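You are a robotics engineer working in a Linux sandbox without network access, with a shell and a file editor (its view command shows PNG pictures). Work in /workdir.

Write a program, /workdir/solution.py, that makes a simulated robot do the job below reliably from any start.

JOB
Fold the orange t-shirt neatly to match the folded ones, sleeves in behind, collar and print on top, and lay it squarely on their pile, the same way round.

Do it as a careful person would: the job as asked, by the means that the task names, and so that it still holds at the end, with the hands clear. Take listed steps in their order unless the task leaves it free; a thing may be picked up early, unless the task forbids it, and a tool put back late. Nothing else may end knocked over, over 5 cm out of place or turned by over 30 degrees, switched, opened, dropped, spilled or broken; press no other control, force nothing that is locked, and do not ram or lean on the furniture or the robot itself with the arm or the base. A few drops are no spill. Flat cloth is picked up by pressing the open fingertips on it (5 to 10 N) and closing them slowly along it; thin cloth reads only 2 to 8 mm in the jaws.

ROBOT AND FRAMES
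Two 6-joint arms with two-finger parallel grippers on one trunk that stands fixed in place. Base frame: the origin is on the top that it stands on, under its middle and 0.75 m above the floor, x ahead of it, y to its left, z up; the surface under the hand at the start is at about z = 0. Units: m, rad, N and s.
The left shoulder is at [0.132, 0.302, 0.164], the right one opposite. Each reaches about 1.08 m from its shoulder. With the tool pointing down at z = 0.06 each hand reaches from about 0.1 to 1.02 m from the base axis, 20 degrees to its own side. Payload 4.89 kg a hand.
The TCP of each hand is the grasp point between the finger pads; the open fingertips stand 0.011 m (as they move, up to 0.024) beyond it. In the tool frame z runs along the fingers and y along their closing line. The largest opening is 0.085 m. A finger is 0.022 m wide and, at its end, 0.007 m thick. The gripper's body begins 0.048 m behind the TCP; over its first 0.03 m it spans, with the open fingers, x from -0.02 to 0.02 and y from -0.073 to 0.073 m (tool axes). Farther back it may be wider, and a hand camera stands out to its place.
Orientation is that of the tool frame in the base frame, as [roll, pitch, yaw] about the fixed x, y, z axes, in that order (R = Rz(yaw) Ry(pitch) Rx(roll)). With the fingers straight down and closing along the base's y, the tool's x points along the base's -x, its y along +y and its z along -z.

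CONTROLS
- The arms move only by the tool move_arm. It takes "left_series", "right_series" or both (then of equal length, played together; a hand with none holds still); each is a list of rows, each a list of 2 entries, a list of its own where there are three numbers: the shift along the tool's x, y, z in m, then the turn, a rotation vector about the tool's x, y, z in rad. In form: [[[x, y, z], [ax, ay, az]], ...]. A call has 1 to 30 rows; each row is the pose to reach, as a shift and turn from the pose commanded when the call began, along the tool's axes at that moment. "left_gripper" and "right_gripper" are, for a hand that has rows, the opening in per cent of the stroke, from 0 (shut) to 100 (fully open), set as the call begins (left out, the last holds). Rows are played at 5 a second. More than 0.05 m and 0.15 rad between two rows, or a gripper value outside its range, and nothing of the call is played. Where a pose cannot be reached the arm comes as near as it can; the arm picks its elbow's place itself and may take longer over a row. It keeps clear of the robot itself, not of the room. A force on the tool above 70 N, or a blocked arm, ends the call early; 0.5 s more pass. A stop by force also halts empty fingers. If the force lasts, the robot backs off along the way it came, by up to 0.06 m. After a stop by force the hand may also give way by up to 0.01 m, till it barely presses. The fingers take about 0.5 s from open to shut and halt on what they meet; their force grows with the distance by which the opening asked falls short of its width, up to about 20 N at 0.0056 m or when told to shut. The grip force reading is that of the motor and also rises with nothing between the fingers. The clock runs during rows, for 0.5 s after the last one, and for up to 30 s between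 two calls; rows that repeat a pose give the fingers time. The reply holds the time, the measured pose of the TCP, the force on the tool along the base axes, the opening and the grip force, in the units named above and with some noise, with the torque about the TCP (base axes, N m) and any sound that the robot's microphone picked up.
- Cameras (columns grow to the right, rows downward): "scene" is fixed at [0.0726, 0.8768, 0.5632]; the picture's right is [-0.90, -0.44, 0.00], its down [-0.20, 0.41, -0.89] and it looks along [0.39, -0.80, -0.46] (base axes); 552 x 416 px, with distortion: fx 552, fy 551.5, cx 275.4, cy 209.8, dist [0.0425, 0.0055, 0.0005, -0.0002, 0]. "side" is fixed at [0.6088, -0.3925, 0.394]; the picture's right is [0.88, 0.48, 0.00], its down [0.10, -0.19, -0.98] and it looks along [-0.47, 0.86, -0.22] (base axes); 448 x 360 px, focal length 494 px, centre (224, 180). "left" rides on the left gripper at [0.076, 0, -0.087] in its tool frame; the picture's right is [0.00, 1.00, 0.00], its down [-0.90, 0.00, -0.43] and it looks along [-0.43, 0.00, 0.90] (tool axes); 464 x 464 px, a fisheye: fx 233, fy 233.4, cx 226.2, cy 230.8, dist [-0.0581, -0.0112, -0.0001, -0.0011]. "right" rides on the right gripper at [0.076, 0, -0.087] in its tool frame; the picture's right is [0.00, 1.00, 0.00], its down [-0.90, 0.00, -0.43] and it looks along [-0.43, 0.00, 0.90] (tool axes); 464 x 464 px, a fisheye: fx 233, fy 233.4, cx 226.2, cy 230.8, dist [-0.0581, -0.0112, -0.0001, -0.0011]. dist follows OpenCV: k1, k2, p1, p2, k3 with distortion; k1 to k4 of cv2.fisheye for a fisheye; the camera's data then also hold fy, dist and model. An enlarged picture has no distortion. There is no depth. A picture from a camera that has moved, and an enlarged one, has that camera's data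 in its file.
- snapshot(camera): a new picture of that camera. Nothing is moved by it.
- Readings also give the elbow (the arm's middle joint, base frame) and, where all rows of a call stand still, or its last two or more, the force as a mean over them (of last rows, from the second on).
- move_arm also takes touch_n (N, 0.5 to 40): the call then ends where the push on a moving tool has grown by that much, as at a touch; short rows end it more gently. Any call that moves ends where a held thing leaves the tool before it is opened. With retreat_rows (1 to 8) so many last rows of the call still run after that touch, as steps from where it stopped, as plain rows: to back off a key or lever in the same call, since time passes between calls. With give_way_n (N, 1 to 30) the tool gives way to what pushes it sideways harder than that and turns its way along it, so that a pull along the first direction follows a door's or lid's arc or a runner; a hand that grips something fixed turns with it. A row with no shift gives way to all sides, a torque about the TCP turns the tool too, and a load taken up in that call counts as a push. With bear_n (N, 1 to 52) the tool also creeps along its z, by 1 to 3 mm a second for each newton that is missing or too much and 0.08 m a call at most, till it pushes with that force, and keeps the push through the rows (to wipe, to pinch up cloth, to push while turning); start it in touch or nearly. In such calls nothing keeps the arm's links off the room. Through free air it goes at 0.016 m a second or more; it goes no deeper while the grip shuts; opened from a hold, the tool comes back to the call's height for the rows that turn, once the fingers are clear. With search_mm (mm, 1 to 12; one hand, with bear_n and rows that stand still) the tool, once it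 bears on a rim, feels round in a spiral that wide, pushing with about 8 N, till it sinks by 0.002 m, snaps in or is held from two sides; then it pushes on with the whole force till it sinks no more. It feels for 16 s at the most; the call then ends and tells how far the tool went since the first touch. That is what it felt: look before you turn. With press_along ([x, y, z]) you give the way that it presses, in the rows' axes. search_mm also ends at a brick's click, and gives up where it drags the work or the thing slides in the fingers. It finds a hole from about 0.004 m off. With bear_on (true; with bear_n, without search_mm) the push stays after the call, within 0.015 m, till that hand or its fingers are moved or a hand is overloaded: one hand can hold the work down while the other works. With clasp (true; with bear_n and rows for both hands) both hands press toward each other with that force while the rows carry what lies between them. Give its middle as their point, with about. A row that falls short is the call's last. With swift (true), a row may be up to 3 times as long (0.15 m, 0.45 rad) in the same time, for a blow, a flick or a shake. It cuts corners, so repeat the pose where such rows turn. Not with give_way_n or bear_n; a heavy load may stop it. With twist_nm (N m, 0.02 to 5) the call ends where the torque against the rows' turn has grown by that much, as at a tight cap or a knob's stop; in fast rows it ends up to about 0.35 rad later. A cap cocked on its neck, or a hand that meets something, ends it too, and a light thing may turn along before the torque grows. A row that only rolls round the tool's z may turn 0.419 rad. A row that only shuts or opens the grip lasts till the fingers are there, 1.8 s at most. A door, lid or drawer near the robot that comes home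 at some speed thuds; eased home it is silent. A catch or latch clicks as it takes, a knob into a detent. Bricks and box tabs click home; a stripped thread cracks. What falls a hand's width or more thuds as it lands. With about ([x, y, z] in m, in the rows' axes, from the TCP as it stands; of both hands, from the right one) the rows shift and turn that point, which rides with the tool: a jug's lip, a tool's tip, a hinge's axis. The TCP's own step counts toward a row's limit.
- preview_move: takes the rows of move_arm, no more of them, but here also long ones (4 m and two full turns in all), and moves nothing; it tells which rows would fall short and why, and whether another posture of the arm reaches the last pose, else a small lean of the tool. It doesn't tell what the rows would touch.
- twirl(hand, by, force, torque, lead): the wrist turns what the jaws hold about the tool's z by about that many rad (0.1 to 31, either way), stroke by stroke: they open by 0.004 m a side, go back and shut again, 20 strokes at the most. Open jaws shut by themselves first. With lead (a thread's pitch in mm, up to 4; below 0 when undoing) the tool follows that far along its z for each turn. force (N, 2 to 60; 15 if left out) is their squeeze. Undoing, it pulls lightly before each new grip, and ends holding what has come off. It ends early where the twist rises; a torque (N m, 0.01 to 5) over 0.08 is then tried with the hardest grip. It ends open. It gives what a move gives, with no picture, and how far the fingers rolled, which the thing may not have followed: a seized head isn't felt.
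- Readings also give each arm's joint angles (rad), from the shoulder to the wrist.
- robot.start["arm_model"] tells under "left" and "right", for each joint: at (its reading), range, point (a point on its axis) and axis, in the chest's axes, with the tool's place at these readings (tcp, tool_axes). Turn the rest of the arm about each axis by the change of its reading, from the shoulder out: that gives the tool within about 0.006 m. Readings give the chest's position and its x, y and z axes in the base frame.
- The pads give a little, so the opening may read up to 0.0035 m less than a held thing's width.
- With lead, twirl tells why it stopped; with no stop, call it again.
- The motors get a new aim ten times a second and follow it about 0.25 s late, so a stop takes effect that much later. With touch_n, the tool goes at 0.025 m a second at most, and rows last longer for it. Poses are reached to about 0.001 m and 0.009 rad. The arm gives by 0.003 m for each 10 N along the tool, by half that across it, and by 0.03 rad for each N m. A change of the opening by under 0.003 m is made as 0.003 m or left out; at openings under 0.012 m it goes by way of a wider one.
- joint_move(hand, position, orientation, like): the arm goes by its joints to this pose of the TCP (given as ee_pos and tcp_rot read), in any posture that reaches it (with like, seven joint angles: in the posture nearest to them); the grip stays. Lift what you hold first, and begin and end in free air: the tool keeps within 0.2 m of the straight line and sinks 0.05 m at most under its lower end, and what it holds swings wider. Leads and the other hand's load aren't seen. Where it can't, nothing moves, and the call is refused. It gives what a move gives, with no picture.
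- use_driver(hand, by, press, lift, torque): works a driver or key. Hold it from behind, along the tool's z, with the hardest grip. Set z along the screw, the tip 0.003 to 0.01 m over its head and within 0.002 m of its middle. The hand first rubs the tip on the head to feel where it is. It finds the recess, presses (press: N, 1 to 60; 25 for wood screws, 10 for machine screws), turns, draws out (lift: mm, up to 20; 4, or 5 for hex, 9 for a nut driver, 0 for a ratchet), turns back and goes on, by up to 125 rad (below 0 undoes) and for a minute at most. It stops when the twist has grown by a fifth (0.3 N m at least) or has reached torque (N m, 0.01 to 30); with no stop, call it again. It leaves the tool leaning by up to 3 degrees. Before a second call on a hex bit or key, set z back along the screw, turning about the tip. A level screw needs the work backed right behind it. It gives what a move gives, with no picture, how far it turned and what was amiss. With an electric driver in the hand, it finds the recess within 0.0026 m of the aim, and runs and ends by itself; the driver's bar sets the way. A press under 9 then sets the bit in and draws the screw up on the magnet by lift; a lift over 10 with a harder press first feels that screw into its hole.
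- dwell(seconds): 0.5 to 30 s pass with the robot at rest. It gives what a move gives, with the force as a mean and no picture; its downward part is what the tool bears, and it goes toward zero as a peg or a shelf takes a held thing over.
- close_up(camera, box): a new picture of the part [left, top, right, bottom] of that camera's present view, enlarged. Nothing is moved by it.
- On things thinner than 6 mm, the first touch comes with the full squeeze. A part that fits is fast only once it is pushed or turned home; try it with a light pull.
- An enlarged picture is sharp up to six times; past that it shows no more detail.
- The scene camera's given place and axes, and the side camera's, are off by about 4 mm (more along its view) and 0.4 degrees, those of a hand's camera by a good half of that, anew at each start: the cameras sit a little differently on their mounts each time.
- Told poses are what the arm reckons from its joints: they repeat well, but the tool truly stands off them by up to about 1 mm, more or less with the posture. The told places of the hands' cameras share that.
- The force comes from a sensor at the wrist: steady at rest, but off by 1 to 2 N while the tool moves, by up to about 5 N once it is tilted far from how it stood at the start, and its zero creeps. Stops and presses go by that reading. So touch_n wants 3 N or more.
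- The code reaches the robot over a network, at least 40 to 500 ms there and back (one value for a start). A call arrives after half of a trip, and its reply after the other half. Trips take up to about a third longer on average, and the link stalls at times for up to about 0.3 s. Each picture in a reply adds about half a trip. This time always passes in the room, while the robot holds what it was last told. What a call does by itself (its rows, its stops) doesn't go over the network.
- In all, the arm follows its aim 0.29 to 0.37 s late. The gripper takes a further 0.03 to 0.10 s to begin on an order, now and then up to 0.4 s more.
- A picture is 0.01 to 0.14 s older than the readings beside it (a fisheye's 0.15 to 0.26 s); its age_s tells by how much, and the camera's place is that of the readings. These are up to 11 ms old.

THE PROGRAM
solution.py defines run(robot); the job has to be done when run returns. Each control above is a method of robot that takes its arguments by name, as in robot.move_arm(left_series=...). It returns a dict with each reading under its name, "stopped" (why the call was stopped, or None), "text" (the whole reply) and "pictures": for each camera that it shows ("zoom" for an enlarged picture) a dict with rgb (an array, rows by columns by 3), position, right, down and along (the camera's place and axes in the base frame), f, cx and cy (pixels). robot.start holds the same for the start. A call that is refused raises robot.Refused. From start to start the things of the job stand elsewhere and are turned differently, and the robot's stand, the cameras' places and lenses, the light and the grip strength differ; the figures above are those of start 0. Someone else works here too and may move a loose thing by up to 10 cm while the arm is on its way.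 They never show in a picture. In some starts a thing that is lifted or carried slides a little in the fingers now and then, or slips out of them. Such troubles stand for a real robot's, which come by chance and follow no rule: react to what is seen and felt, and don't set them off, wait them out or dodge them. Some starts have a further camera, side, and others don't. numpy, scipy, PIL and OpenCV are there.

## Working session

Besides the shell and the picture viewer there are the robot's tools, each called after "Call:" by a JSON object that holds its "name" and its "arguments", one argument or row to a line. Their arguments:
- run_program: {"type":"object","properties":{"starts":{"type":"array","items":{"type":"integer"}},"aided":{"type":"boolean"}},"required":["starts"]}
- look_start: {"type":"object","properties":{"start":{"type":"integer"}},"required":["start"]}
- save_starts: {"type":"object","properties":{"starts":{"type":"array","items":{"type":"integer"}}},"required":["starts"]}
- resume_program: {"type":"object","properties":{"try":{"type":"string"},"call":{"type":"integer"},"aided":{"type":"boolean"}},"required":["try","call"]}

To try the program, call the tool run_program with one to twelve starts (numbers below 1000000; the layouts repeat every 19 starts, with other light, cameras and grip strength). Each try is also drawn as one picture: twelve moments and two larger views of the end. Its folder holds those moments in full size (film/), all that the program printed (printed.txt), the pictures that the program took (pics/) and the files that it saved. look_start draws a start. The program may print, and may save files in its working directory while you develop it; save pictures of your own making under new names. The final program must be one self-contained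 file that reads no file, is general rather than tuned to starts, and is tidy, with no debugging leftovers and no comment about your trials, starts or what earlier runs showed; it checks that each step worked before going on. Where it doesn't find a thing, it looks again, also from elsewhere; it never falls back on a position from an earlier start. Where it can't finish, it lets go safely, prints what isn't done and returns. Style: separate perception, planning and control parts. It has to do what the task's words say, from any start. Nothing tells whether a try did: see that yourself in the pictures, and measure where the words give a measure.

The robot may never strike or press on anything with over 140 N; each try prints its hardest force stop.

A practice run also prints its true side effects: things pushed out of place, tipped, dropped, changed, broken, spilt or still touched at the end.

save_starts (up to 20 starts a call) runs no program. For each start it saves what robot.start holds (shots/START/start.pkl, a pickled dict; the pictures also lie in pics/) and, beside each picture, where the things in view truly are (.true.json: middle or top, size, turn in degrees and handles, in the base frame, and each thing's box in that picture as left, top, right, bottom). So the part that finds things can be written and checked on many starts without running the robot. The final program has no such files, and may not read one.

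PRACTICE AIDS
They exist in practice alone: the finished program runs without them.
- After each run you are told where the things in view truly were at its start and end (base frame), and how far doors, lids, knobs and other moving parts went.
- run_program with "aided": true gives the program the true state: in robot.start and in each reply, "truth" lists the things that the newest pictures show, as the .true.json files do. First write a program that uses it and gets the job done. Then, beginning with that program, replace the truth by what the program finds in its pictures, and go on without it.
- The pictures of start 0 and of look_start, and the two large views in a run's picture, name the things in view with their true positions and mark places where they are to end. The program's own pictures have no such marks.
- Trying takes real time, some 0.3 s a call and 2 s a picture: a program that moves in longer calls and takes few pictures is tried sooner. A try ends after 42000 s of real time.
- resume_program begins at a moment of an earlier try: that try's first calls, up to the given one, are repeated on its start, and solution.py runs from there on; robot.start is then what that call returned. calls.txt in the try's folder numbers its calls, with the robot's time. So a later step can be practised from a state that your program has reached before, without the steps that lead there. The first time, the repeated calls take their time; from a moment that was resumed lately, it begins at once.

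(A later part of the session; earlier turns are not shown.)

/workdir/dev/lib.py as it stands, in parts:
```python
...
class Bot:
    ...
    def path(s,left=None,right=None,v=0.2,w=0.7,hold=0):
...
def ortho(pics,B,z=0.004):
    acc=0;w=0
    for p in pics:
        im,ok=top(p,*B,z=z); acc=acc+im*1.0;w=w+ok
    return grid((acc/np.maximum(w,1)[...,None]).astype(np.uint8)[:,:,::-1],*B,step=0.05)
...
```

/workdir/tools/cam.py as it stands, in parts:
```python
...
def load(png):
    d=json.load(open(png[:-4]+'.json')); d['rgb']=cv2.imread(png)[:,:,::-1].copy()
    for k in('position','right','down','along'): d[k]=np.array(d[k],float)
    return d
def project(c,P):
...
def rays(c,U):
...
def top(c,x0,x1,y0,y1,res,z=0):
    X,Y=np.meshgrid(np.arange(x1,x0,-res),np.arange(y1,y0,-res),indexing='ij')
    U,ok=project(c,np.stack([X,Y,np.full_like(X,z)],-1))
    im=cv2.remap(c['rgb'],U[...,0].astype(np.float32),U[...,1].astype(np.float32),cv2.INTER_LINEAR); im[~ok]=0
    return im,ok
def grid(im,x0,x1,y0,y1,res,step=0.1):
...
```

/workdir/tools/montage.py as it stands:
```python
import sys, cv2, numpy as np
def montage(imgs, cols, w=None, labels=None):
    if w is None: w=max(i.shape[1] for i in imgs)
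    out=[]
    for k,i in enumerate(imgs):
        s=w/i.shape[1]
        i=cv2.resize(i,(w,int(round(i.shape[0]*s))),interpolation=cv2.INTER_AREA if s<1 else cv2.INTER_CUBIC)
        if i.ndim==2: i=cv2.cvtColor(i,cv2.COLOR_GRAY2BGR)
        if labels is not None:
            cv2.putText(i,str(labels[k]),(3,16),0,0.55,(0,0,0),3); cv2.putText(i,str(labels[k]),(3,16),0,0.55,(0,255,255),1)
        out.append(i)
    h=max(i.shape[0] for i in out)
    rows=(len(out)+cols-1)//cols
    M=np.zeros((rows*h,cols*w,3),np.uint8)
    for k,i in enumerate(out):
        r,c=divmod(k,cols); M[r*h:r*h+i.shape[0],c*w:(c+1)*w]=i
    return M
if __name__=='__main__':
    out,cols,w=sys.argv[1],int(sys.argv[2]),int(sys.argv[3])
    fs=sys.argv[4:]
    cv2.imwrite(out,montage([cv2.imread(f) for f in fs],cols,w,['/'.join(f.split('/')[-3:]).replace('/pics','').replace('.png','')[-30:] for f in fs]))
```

```bash
cd /workdir; cp solution.py dev/survey.py; python3 - <<'E'
import sys,pickle,glob
sys.path.insert(0,'/workdir/dev')
from lib import *
ims=[];lab=[]
B=(-0.6,0.85,-0.65,0.8,0.004)
for i in range(19):
    s=pickle.load(open(glob.glob('runs/01[56]_start%d/survey.pkl'%i)[0],'rb'))
    a,oa=top(s['right'],*B); c,oc=top(s['back'],*B); X=np.arange(B[1],B[0],-B[4])[:,None]
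    a=np.where((oa&(X>0.05))[...,None],a,c)
    ims.append(grid(a[:,:,::-1].copy(),*B,step=0.2)); lab.append('%d'%i)
cv2.imwrite('viz/a.png',montage(ims,5,362,lab))
E
```

```text
(no output)
```

View /workdir/viz/a.png

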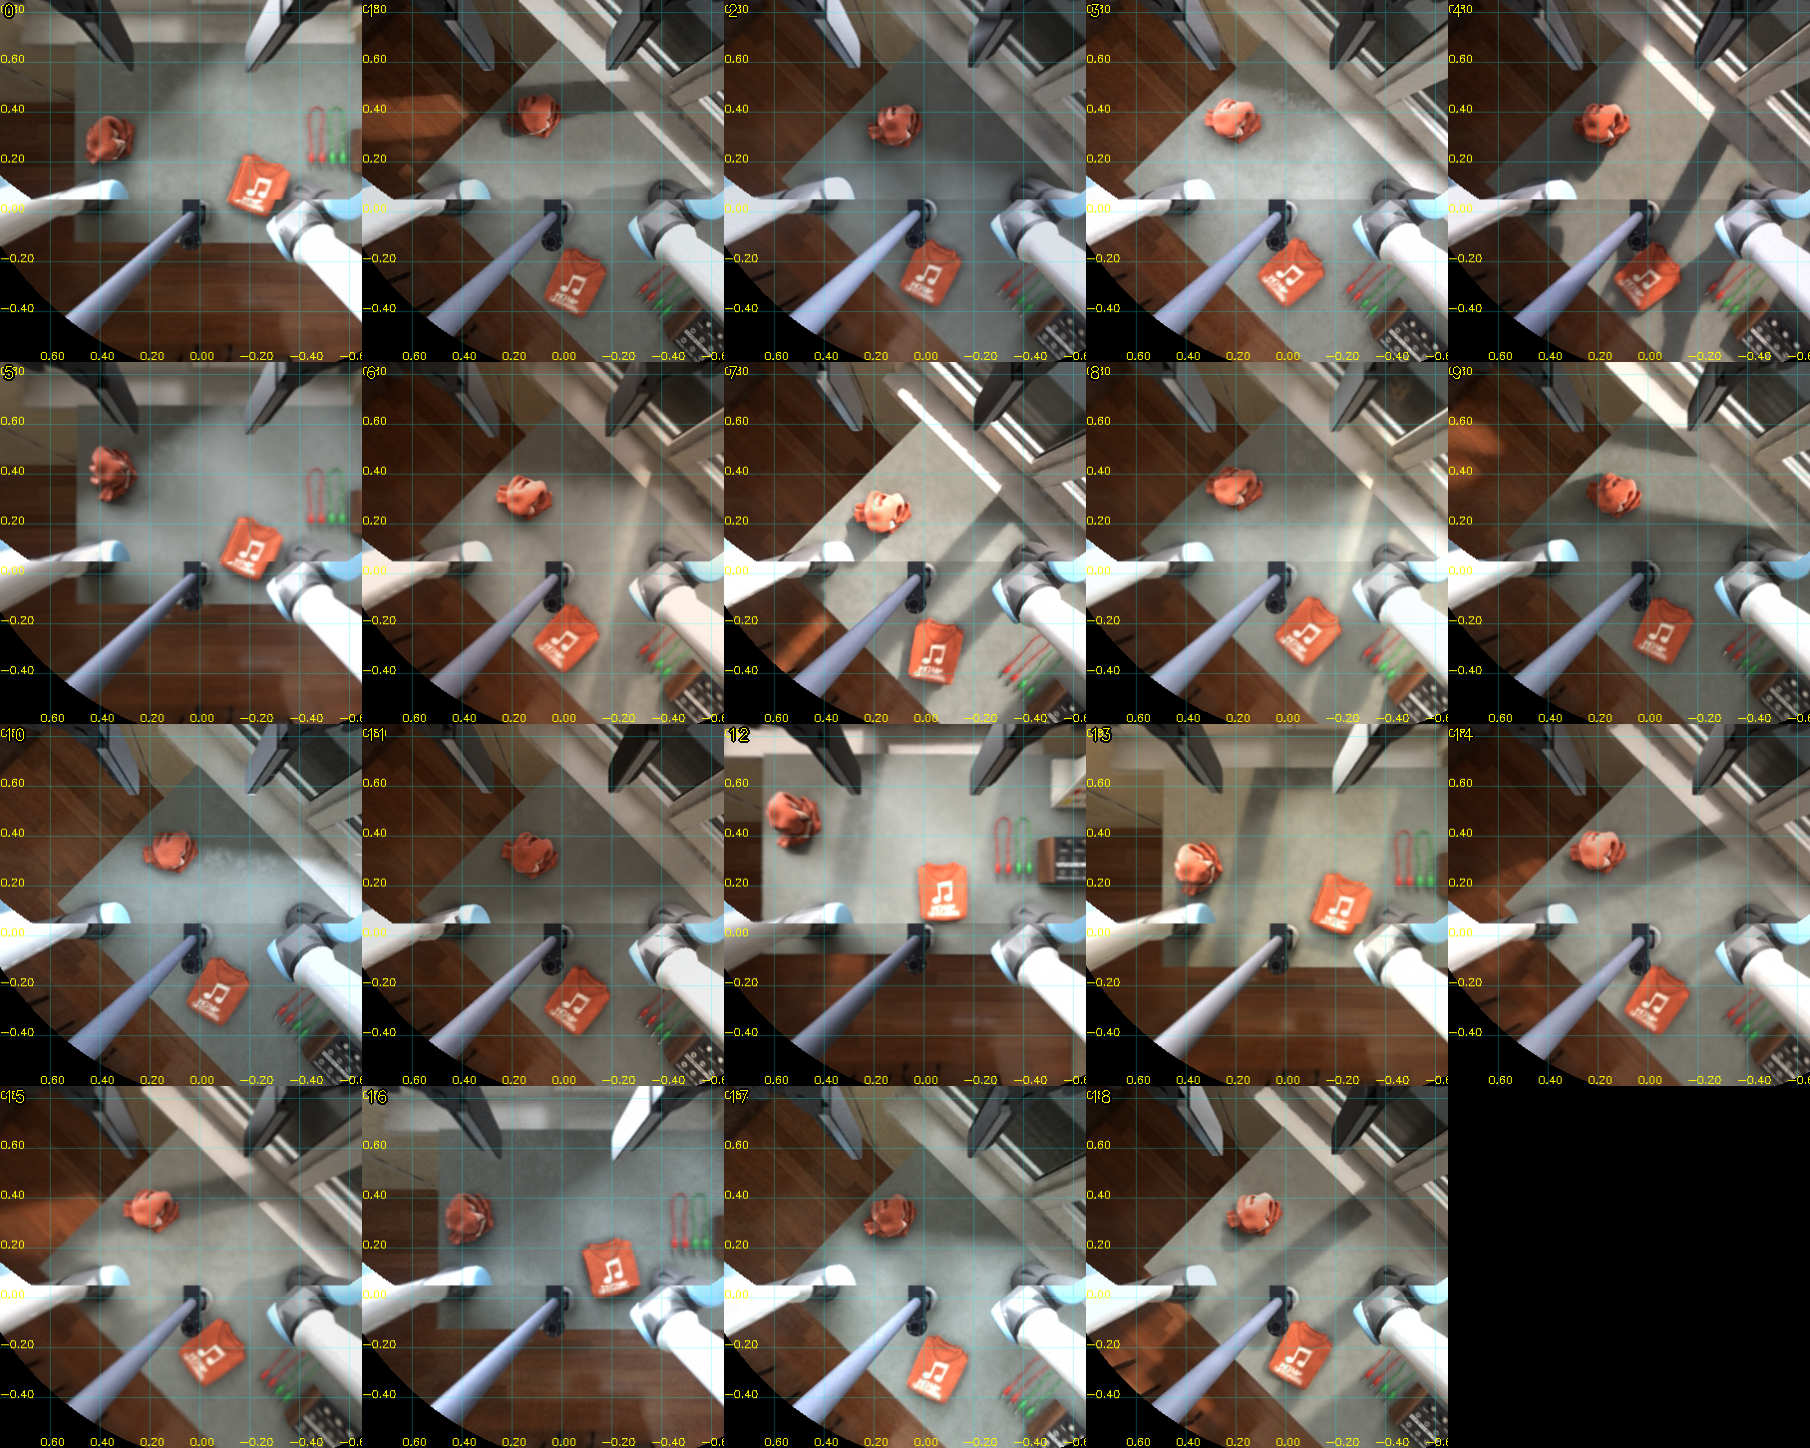

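```bash
cd /workdir; python3 - <<'E'
import sys,pickle,glob
sys.path.insert(0,'/workdir/dev')
from lib import *
ims=[];lab=[]
for s in (38,16,0,12,31,19):
    c=load('runs/008_start%d/pics/007_left.png'%s); B=(0.2,0.66,-0.05,0.41,0.001)
    ims.append(ortho([c],B,0.015)); lab.append(s)
    f=sorted(glob.glob('runs/008_start%d/pics/*_right.png'%s))[-1]
    ims.append(ortho([load(f)],(0.14,0.74,-0.14,0.46,0.001))); lab.append(s)
for f in ['008_start38/pics/021_scene','009_start38/pics/038_scene','009_start38/pics/039_side','009_start38/pics/040_right']:
    ims.append(cv2.imread('runs/%s.png'%f)); lab.append(f[-10:])
cv2.imwrite('viz/a.png',montage(ims,4,440,lab))
E
```

```text
(no output)
```

View /workdir/viz/a.png

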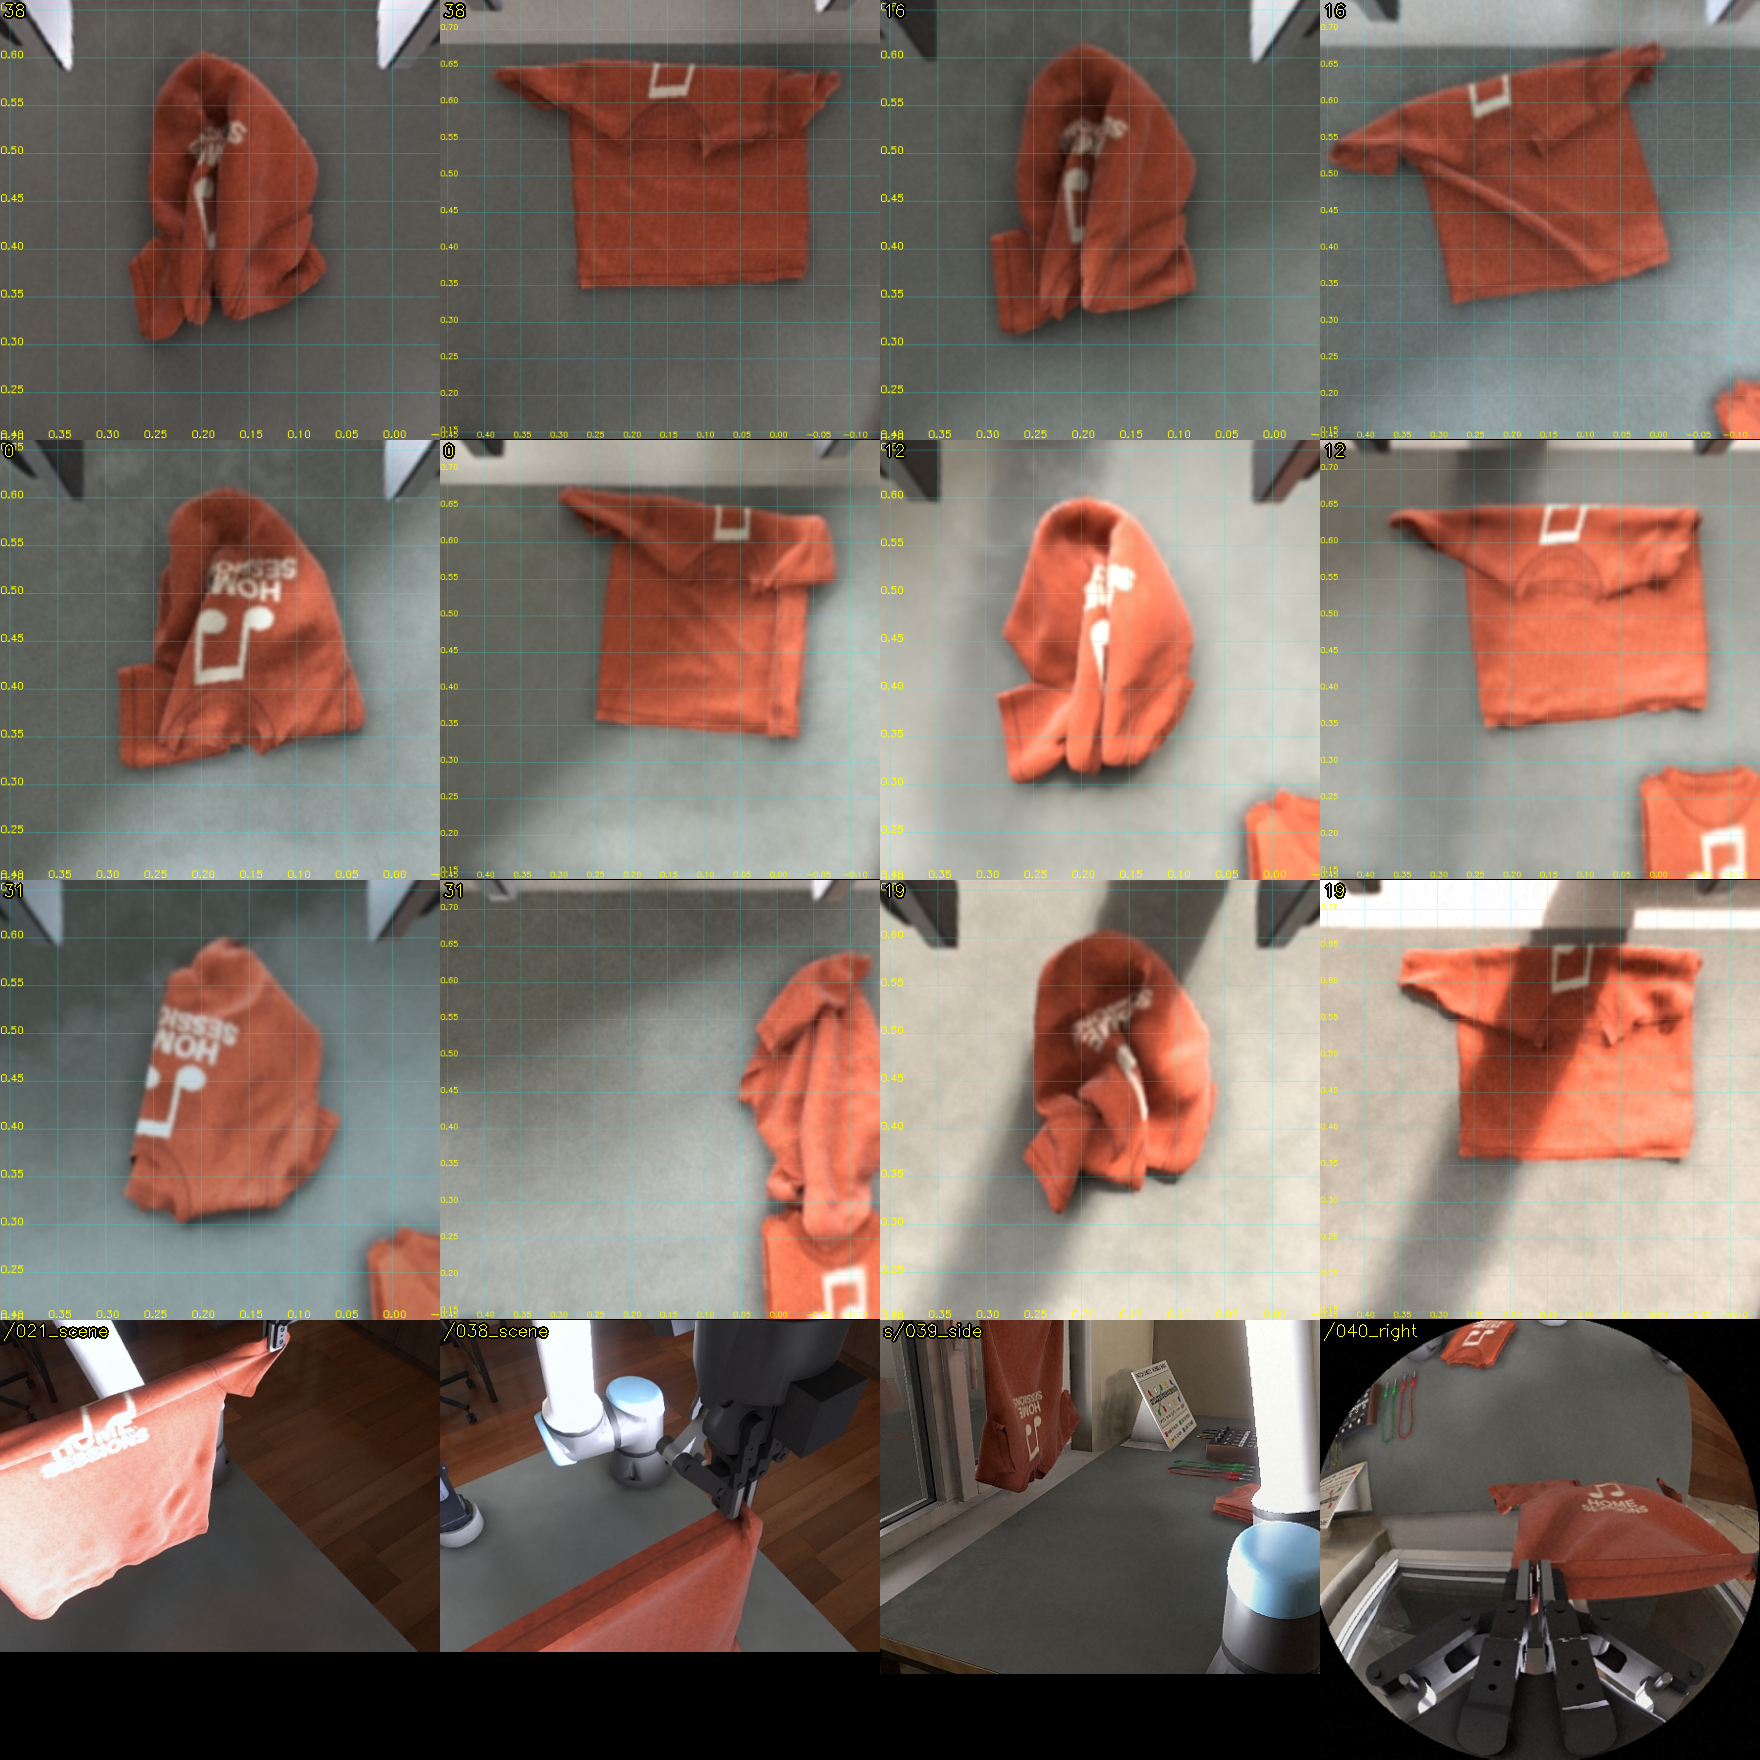

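```bash
cd /workdir; python3 - <<'E'
import sys,pickle,glob
sys.path.insert(0,'/workdir/dev')
from lib import *
ims=[]
S=lambda i:pickle.load(open(glob.glob('runs/01[56]_start%d/survey.pkl'%i)[0],'rb'))
cams=[S(17)['start']['pictures']['scene'],S(4)['start']['pictures']['scene'],S(2)['back'],S(2)['pile'],load('runs/013_start38/pics/125_left.png') if 0 else load('runs/012_start38/pics/125_right.png'),load('runs/014_start38/pics/128_left.png')]
t=np.linspace(0,6.3,40)
for c in cams:
    U,_=project(c,np.array([-0.02,0,0.05])); r=70; im=cv2.copyMakeBorder(c['rgb'][:,:,::-1],r,r,r,r,0); u,v=U.astype(int)
    im=cv2.resize(im[v:v+2*r,u:u+2*r],None,fx=4,fy=4,interpolation=cv2.INTER_CUBIC)
    for (x,rad,z,col) in((0,0.04,0,(0,255,0)),(0,0.04,0.04,(0,255,0)),(-0.06,0.028,0.085,(0,255,255)),(0,0.018,0.2,(255,0,255))):
        P,_=project(c,np.stack([x+rad*np.cos(t),rad*np.sin(t),0*t+z],1)); cv2.polylines(im,[((P-[u-r,v-r]+0.5)*4).astype(np.int32)],False,col,1)
    ims.append(im)
cv2.imwrite('viz/a.png',montage(ims,3,500))
E
```

```text
(no output)
```

View /workdir/viz/a.png

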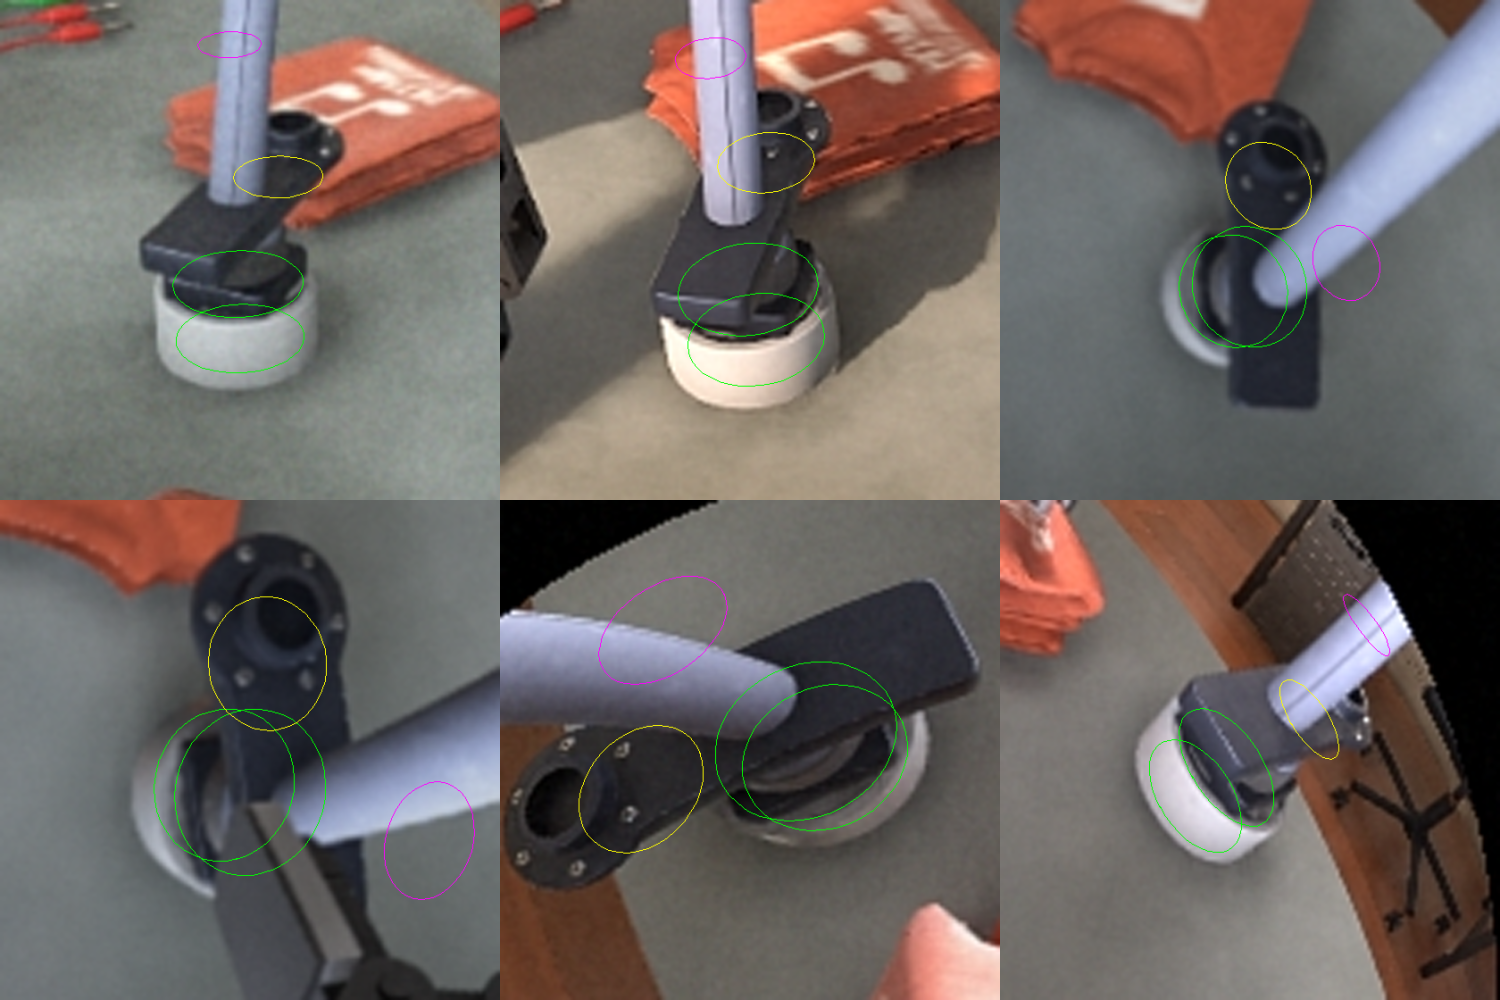

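```bash
cd /workdir; python3 - <<'E'
import sys,pickle,glob
sys.path.insert(0,'/workdir/dev')
from lib import *
S=lambda i:pickle.load(open(glob.glob('runs/01[56]_start%d/survey.pkl'%i)[0],'rb'))
cams=[S(17)['start']['pictures']['scene'],S(11)['start']['pictures']['scene'],S(2)['back'],S(17)['back'],S(17)['pile'],load('runs/012_start38/pics/125_right.png'),load('runs/012_start38/pics/140_left.png')]
planes=[];ims=[]
for c in cams:
    f=cv2.GaussianBlur(c['rgb'].astype(np.float32),(0,0),1)+1
    m=((f[...,2]/f[...,1]>1.13)&(f[...,1]/f[...,0]<1.13)&(f[...,2]>85)).astype(np.uint8)
    m=cv2.morphologyEx(m,cv2.MORPH_OPEN,np.ones((3,3)))
    n,l,st,_=cv2.connectedComponentsWithStats(m); k=1+st[1:,4].argmax(); v,u=np.nonzero(l==k)
    D=rays(c,np.stack([u,v],1)); nrm=np.linalg.svd(D,full_matrices=False)[2][-1]; planes.append((nrm,c['position']))
    im=c['rgb'][:,:,::-1].copy(); im[l==k]=(0,255,0); ims.append(im)
for z in(0.1,0.2,0.4,0.6,0.8):
    A=np.array([n[:2] for n,p in planes]); b=np.array([n@p-n[2]*z for n,p in planes]); x=np.linalg.lstsq(A,b,rcond=None)[0]; print(z,x.round(3),(A@x-b).round(3))
cv2.imwrite('viz/a.png',montage(ims,4,300))
E
```

```text
0.1 [-0.006  0.003] [ 0.004 -0.01  -0.002  0.011 -0.     0.008  0.005]
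0.2 [-0.029  0.002] [ 0.004 -0.008 -0.003  0.008 -0.     0.005  0.004]
0.4 [-0.076  0.002] [ 0.002 -0.005 -0.004  0.003 -0.    -0.001  0.002]
0.6 [-0.123  0.001] [ 0.    -0.002 -0.005 -0.002 -0.    -0.007  0.001]
0.8 [-0.17 -0.  ] [-0.001  0.002 -0.006 -0.007 -0.    -0.013 -0.001]
```

```bash
cd /workdir; for s in 38 12 31; do echo $s; grep -E '^#' runs/008_start$s/printed.txt | sed -E 's/\([0-9]+s\)//' | sed -n '7,20p' | cut -c1-190; done; grep -E '^#' runs/009_start38/log.txt | cut -c1-170
```

```text
38
#10 t=22.1  l [0.3257, 0.2452, 0.0299] o=0.0028 F=[0.1, -0.2, -0.1] r [0.3932, 0.098, 0.0305] o=0.0048 F=[0.4, -0.2, 1.8] 
#11 t=25.1  l [0.3299, 0.3304, 0.4999] o=0.0028 F=[-0.5, -0.3, 0.0] r [0.3297, -0.0001, 0.4995] o=0.0048 F=[0.0, 0.4, -0.1] 
#13 t=26.0  l [0.3302, 0.3422, 0.4995] o=0.0028 F=[0.0, -1.0, 0.6] r [0.3302, -0.0127, 0.4999] o=0.0048 F=[-0.2, 0.0, 0.0] 
#14 t=26.9  l [0.3303, 0.3551, 0.5002] o=0.0028 F=[-0.5, -0.6, -0.1] r [0.3301, -0.0245, 0.4996] o=0.0048 F=[0.2, 0.5, -0.3] 
#15 t=27.8  l [0.3295, 0.3672, 0.5003] o=0.0028 F=[0.2, -1.4, 0.2] r [0.3299, -0.0374, 0.5] o=0.0048 F=[-0.1, 1.1, -0.4] 
#16 t=28.6  l [0.3296, 0.3793, 0.5001] o=0.0028 F=[-0.3, -3.4, 0.0] r [0.3293, -0.0493, 0.4997] o=0.0048 F=[-0.1, 3.8, 0.1] 
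#20 t=33.1  l [0.6289, 0.3744, 0.0296] o=0.0028 F=[-1.2, -1.6, 1.2] r [0.6296, -0.0448, 0.032] o=0.0048 F=[-2.0, 2.2, 4.8] 
#21 t=37.2  l [0.4997, 0.5003, 0.3502] o=0.0600 F=[0.2, 0.2, 0.7] r [0.4695, 0.1599, 0.3998] o=0.0596 F=[0.1, -0.3, -0.2] 
#22 t=38.2  r [0.4704, 0.1592, 0.3996] o=0.0852 F=[-0.3, -0.6, 0.0] 
12
#10 t=23.7  l [0.32, 0.2468, 0.0288] o=0.0032 F=[-0.2, -0.1, 0.6] r [0.412, 0.1153, 0.0309] o=0.0076 F=[0.7, -0.4, 2.8] 
#11 t=27.7  l [0.3301, 0.3298, 0.4993] o=0.0032 F=[-0.6, -0.4, -0.6] r [0.3303, 0.0005, 0.4999] o=0.0076 F=[0.2, 0.3, -0.5] 
#13 t=28.8  l [0.3297, 0.3422, 0.4998] o=0.0032 F=[0.0, -1.8, 0.0] r [0.3301, -0.0119, 0.4996] o=0.0076 F=[0.3, 1.2, 0.0] 
#14 t=29.8  l [0.3301, 0.354, 0.4997] o=0.0032 F=[-0.2, -4.7, 0.2] r [0.3302, -0.0236, 0.5] o=0.0076 F=[0.4, 4.5, -0.4] 
#18 t=34.7  l [0.6292, 0.3496, 0.0302] o=0.0032 F=[-1.0, -3.0, 1.6] r [0.6296, -0.019, 0.0337] o=0.0076 F=[-3.4, 1.9, 7.7] 
#19 t=38.9  l [0.4996, 0.5004, 0.3498] o=0.0600 F=[-0.1, -0.5, -0.4] r [0.47, 0.1598, 0.4007] o=0.0600 F=[0.2, 0.0, 0.2] 
#20 t=40.1  r [0.47, 0.1598, 0.4008] o=0.0852 F=[0.1, -0.1, -0.5] 
31
#10 t=25.1  l [0.3457, 0.2272, 0.0301] o=0.0500 F=[-0.2, 0.3, 1.4] r [0.4108, 0.0866, 0.0266] o=0.0500 F=[-0.1, 0.9, 1.5] 
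#11 t=27.4  l [0.3464, 0.2278, 0.031] o=0.0066 F=[0.6, -0.4, 4.8] r [0.4119, 0.087, 0.0286] o=0.0073 F=[1.6, 1.2, 5.8] 
#12 t=30.2  l [0.3321, 0.324, 0.4774] o=0.0000 F=[-0.1, -0.2, -0.5] r [0.3338, 0.0028, 0.4767] o=0.0063 F=[0.0, 0.5, -1.2] stopped in row 11 (left hand): the held thing left the tool; the co
#14 t=31.2  l [0.3321, 0.3362, 0.4774] o=0.0000 F=[-0.3, -0.7, -0.4] r [0.334, -0.0093, 0.4768] o=0.0063 F=[0.1, 0.3, -0.9] 
#15 t=32.1  l [0.3324, 0.3491, 0.4774] o=0.0000 F=[0.2, -0.4, 0.1] r [0.334, -0.0219, 0.4761] o=0.0063 F=[0.4, 0.6, -0.3] 
#16 t=33.0  l [0.3324, 0.3619, 0.4773] o=0.0000 F=[-0.3, -0.2, -0.4] r [0.3334, -0.0348, 0.4764] o=0.0063 F=[0.9, 0.8, -0.7] 
#17 t=33.9  l [0.3324, 0.3739, 0.4771] o=0.0000 F=[-0.3, -0.2, -0.3] r [0.3333, -0.0472, 0.4769] o=0.0063 F=[0.6, 0.8, -0.5] 
#18 t=34.8  l [0.3317, 0.3868, 0.477] o=0.0000 F=[-0.3, -0.4, -0.2] r [0.3339, -0.0596, 0.4763] o=0.0063 F=[0.8, 0.1, -0.8] 
#19 t=35.7  l [0.3317, 0.3992, 0.4769] o=0.0000 F=[-0.1, -0.2, -1.5] r [0.334, -0.0722, 0.4766] o=0.0063 F=[0.4, 0.9, -1.1] 
#20 t=36.6  l [0.3317, 0.4114, 0.4771] o=0.0000 F=[-0.4, -0.5, -0.5] r [0.3339, -0.0845, 0.477] o=0.0063 F=[0.5, 0.5, -0.9] 
#21 t=37.5  l [0.3319, 0.4247, 0.4768] o=0.0000 F=[0.1, 0.1, -0.4] r [0.3334, -0.097, 0.4763] o=0.0063 F=[0.8, 0.3, -1.3] 
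#25 t=42.1  l [0.6295, 0.419, 0.0298] o=0.0000 F=[-0.9, 0.4, -0.6] r [0.6295, -0.0911, 0.0323] o=0.0063 F=[-2.9, 0.1, 7.2] 
#26 t=46.3  l [0.4996, 0.4999, 0.3493] o=0.0592 F=[0.2, 0.1, -1.1] r [0.4696, 0.1605, 0.4003] o=0.0598 F=[0.5, 0.7, 0.1] 
#27 t=47.6  r [0.4699, 0.1601, 0.4002] o=0.0851 F=[1.0, 0.3, -0.2] 
#2 t=41.2 (8s) l [0.3558, 0.2531, 0.0263] o=0.0400 F=[-0.6, -0.2, 0.4] r [0.3669, -0.0129, 0.0264] o=0.0404 F=[-0.2, -0.5, 0.5] 
#3 t=42.4 (13s) l [0.3561, 0.2531, 0.0242] o=0.0400 F=[-1.4, 0.2, 6.2] r [0.367, -0.0124, 0.0243] o=0.0404 F=[-1.5, -0.7, 7.0] 
#4 t=48.1 (83s) l [0.3561, 0.2532, 0.0267] o=0.0040 F=[0.3, -3.2, 2.2] r [0.3674, -0.0117, 0.0263] o=0.0040 F=[-0.1, 0.9, 6.9] 
#7 t=51.9 (56s) l [0.5606, 0.2111, 0.5372] o=0.0040 F=[-0.7, -1.9, 0.1] r [0.5599, -0.0547, 0.5373] o=0.0036 F=[-0.3, 2.1, -0.5] 
#11 t=56.2 (60s) l [0.1891, 0.2153, 0.036] o=0.0040 F=[0.0, -2.8, 0.2] r [0.1798, -0.0546, 0.0296] o=0.0036 F=[0.7, 2.7, 1.0]  left hand out of reach, approached as far a
#12 t=57.7 (11s) l [0.1886, 0.2154, 0.0365] o=0.0388 F=[-0.5, -0.7, 0.5] r [0.1592, -0.0544, 0.0327] o=0.0388 F=[0.4, 0.3, 0.4]  left hand out of reach, approached as far
#13 t=59.2 (4s) r [0.1592, -0.0544, 0.0326] o=0.0848 F=[0.0, 0.2, 0.0] 
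#15 t=61.9 (4s) r [0.5002, 0.0791, 0.3305] o=0.0848 F=[0.0, 0.0, 0.3] 
#19 t=63.5 (2s) r [0.4, 0.0795, 0.38] o=0.0848 F=[-0.1, 0.1, 0.4] 
```

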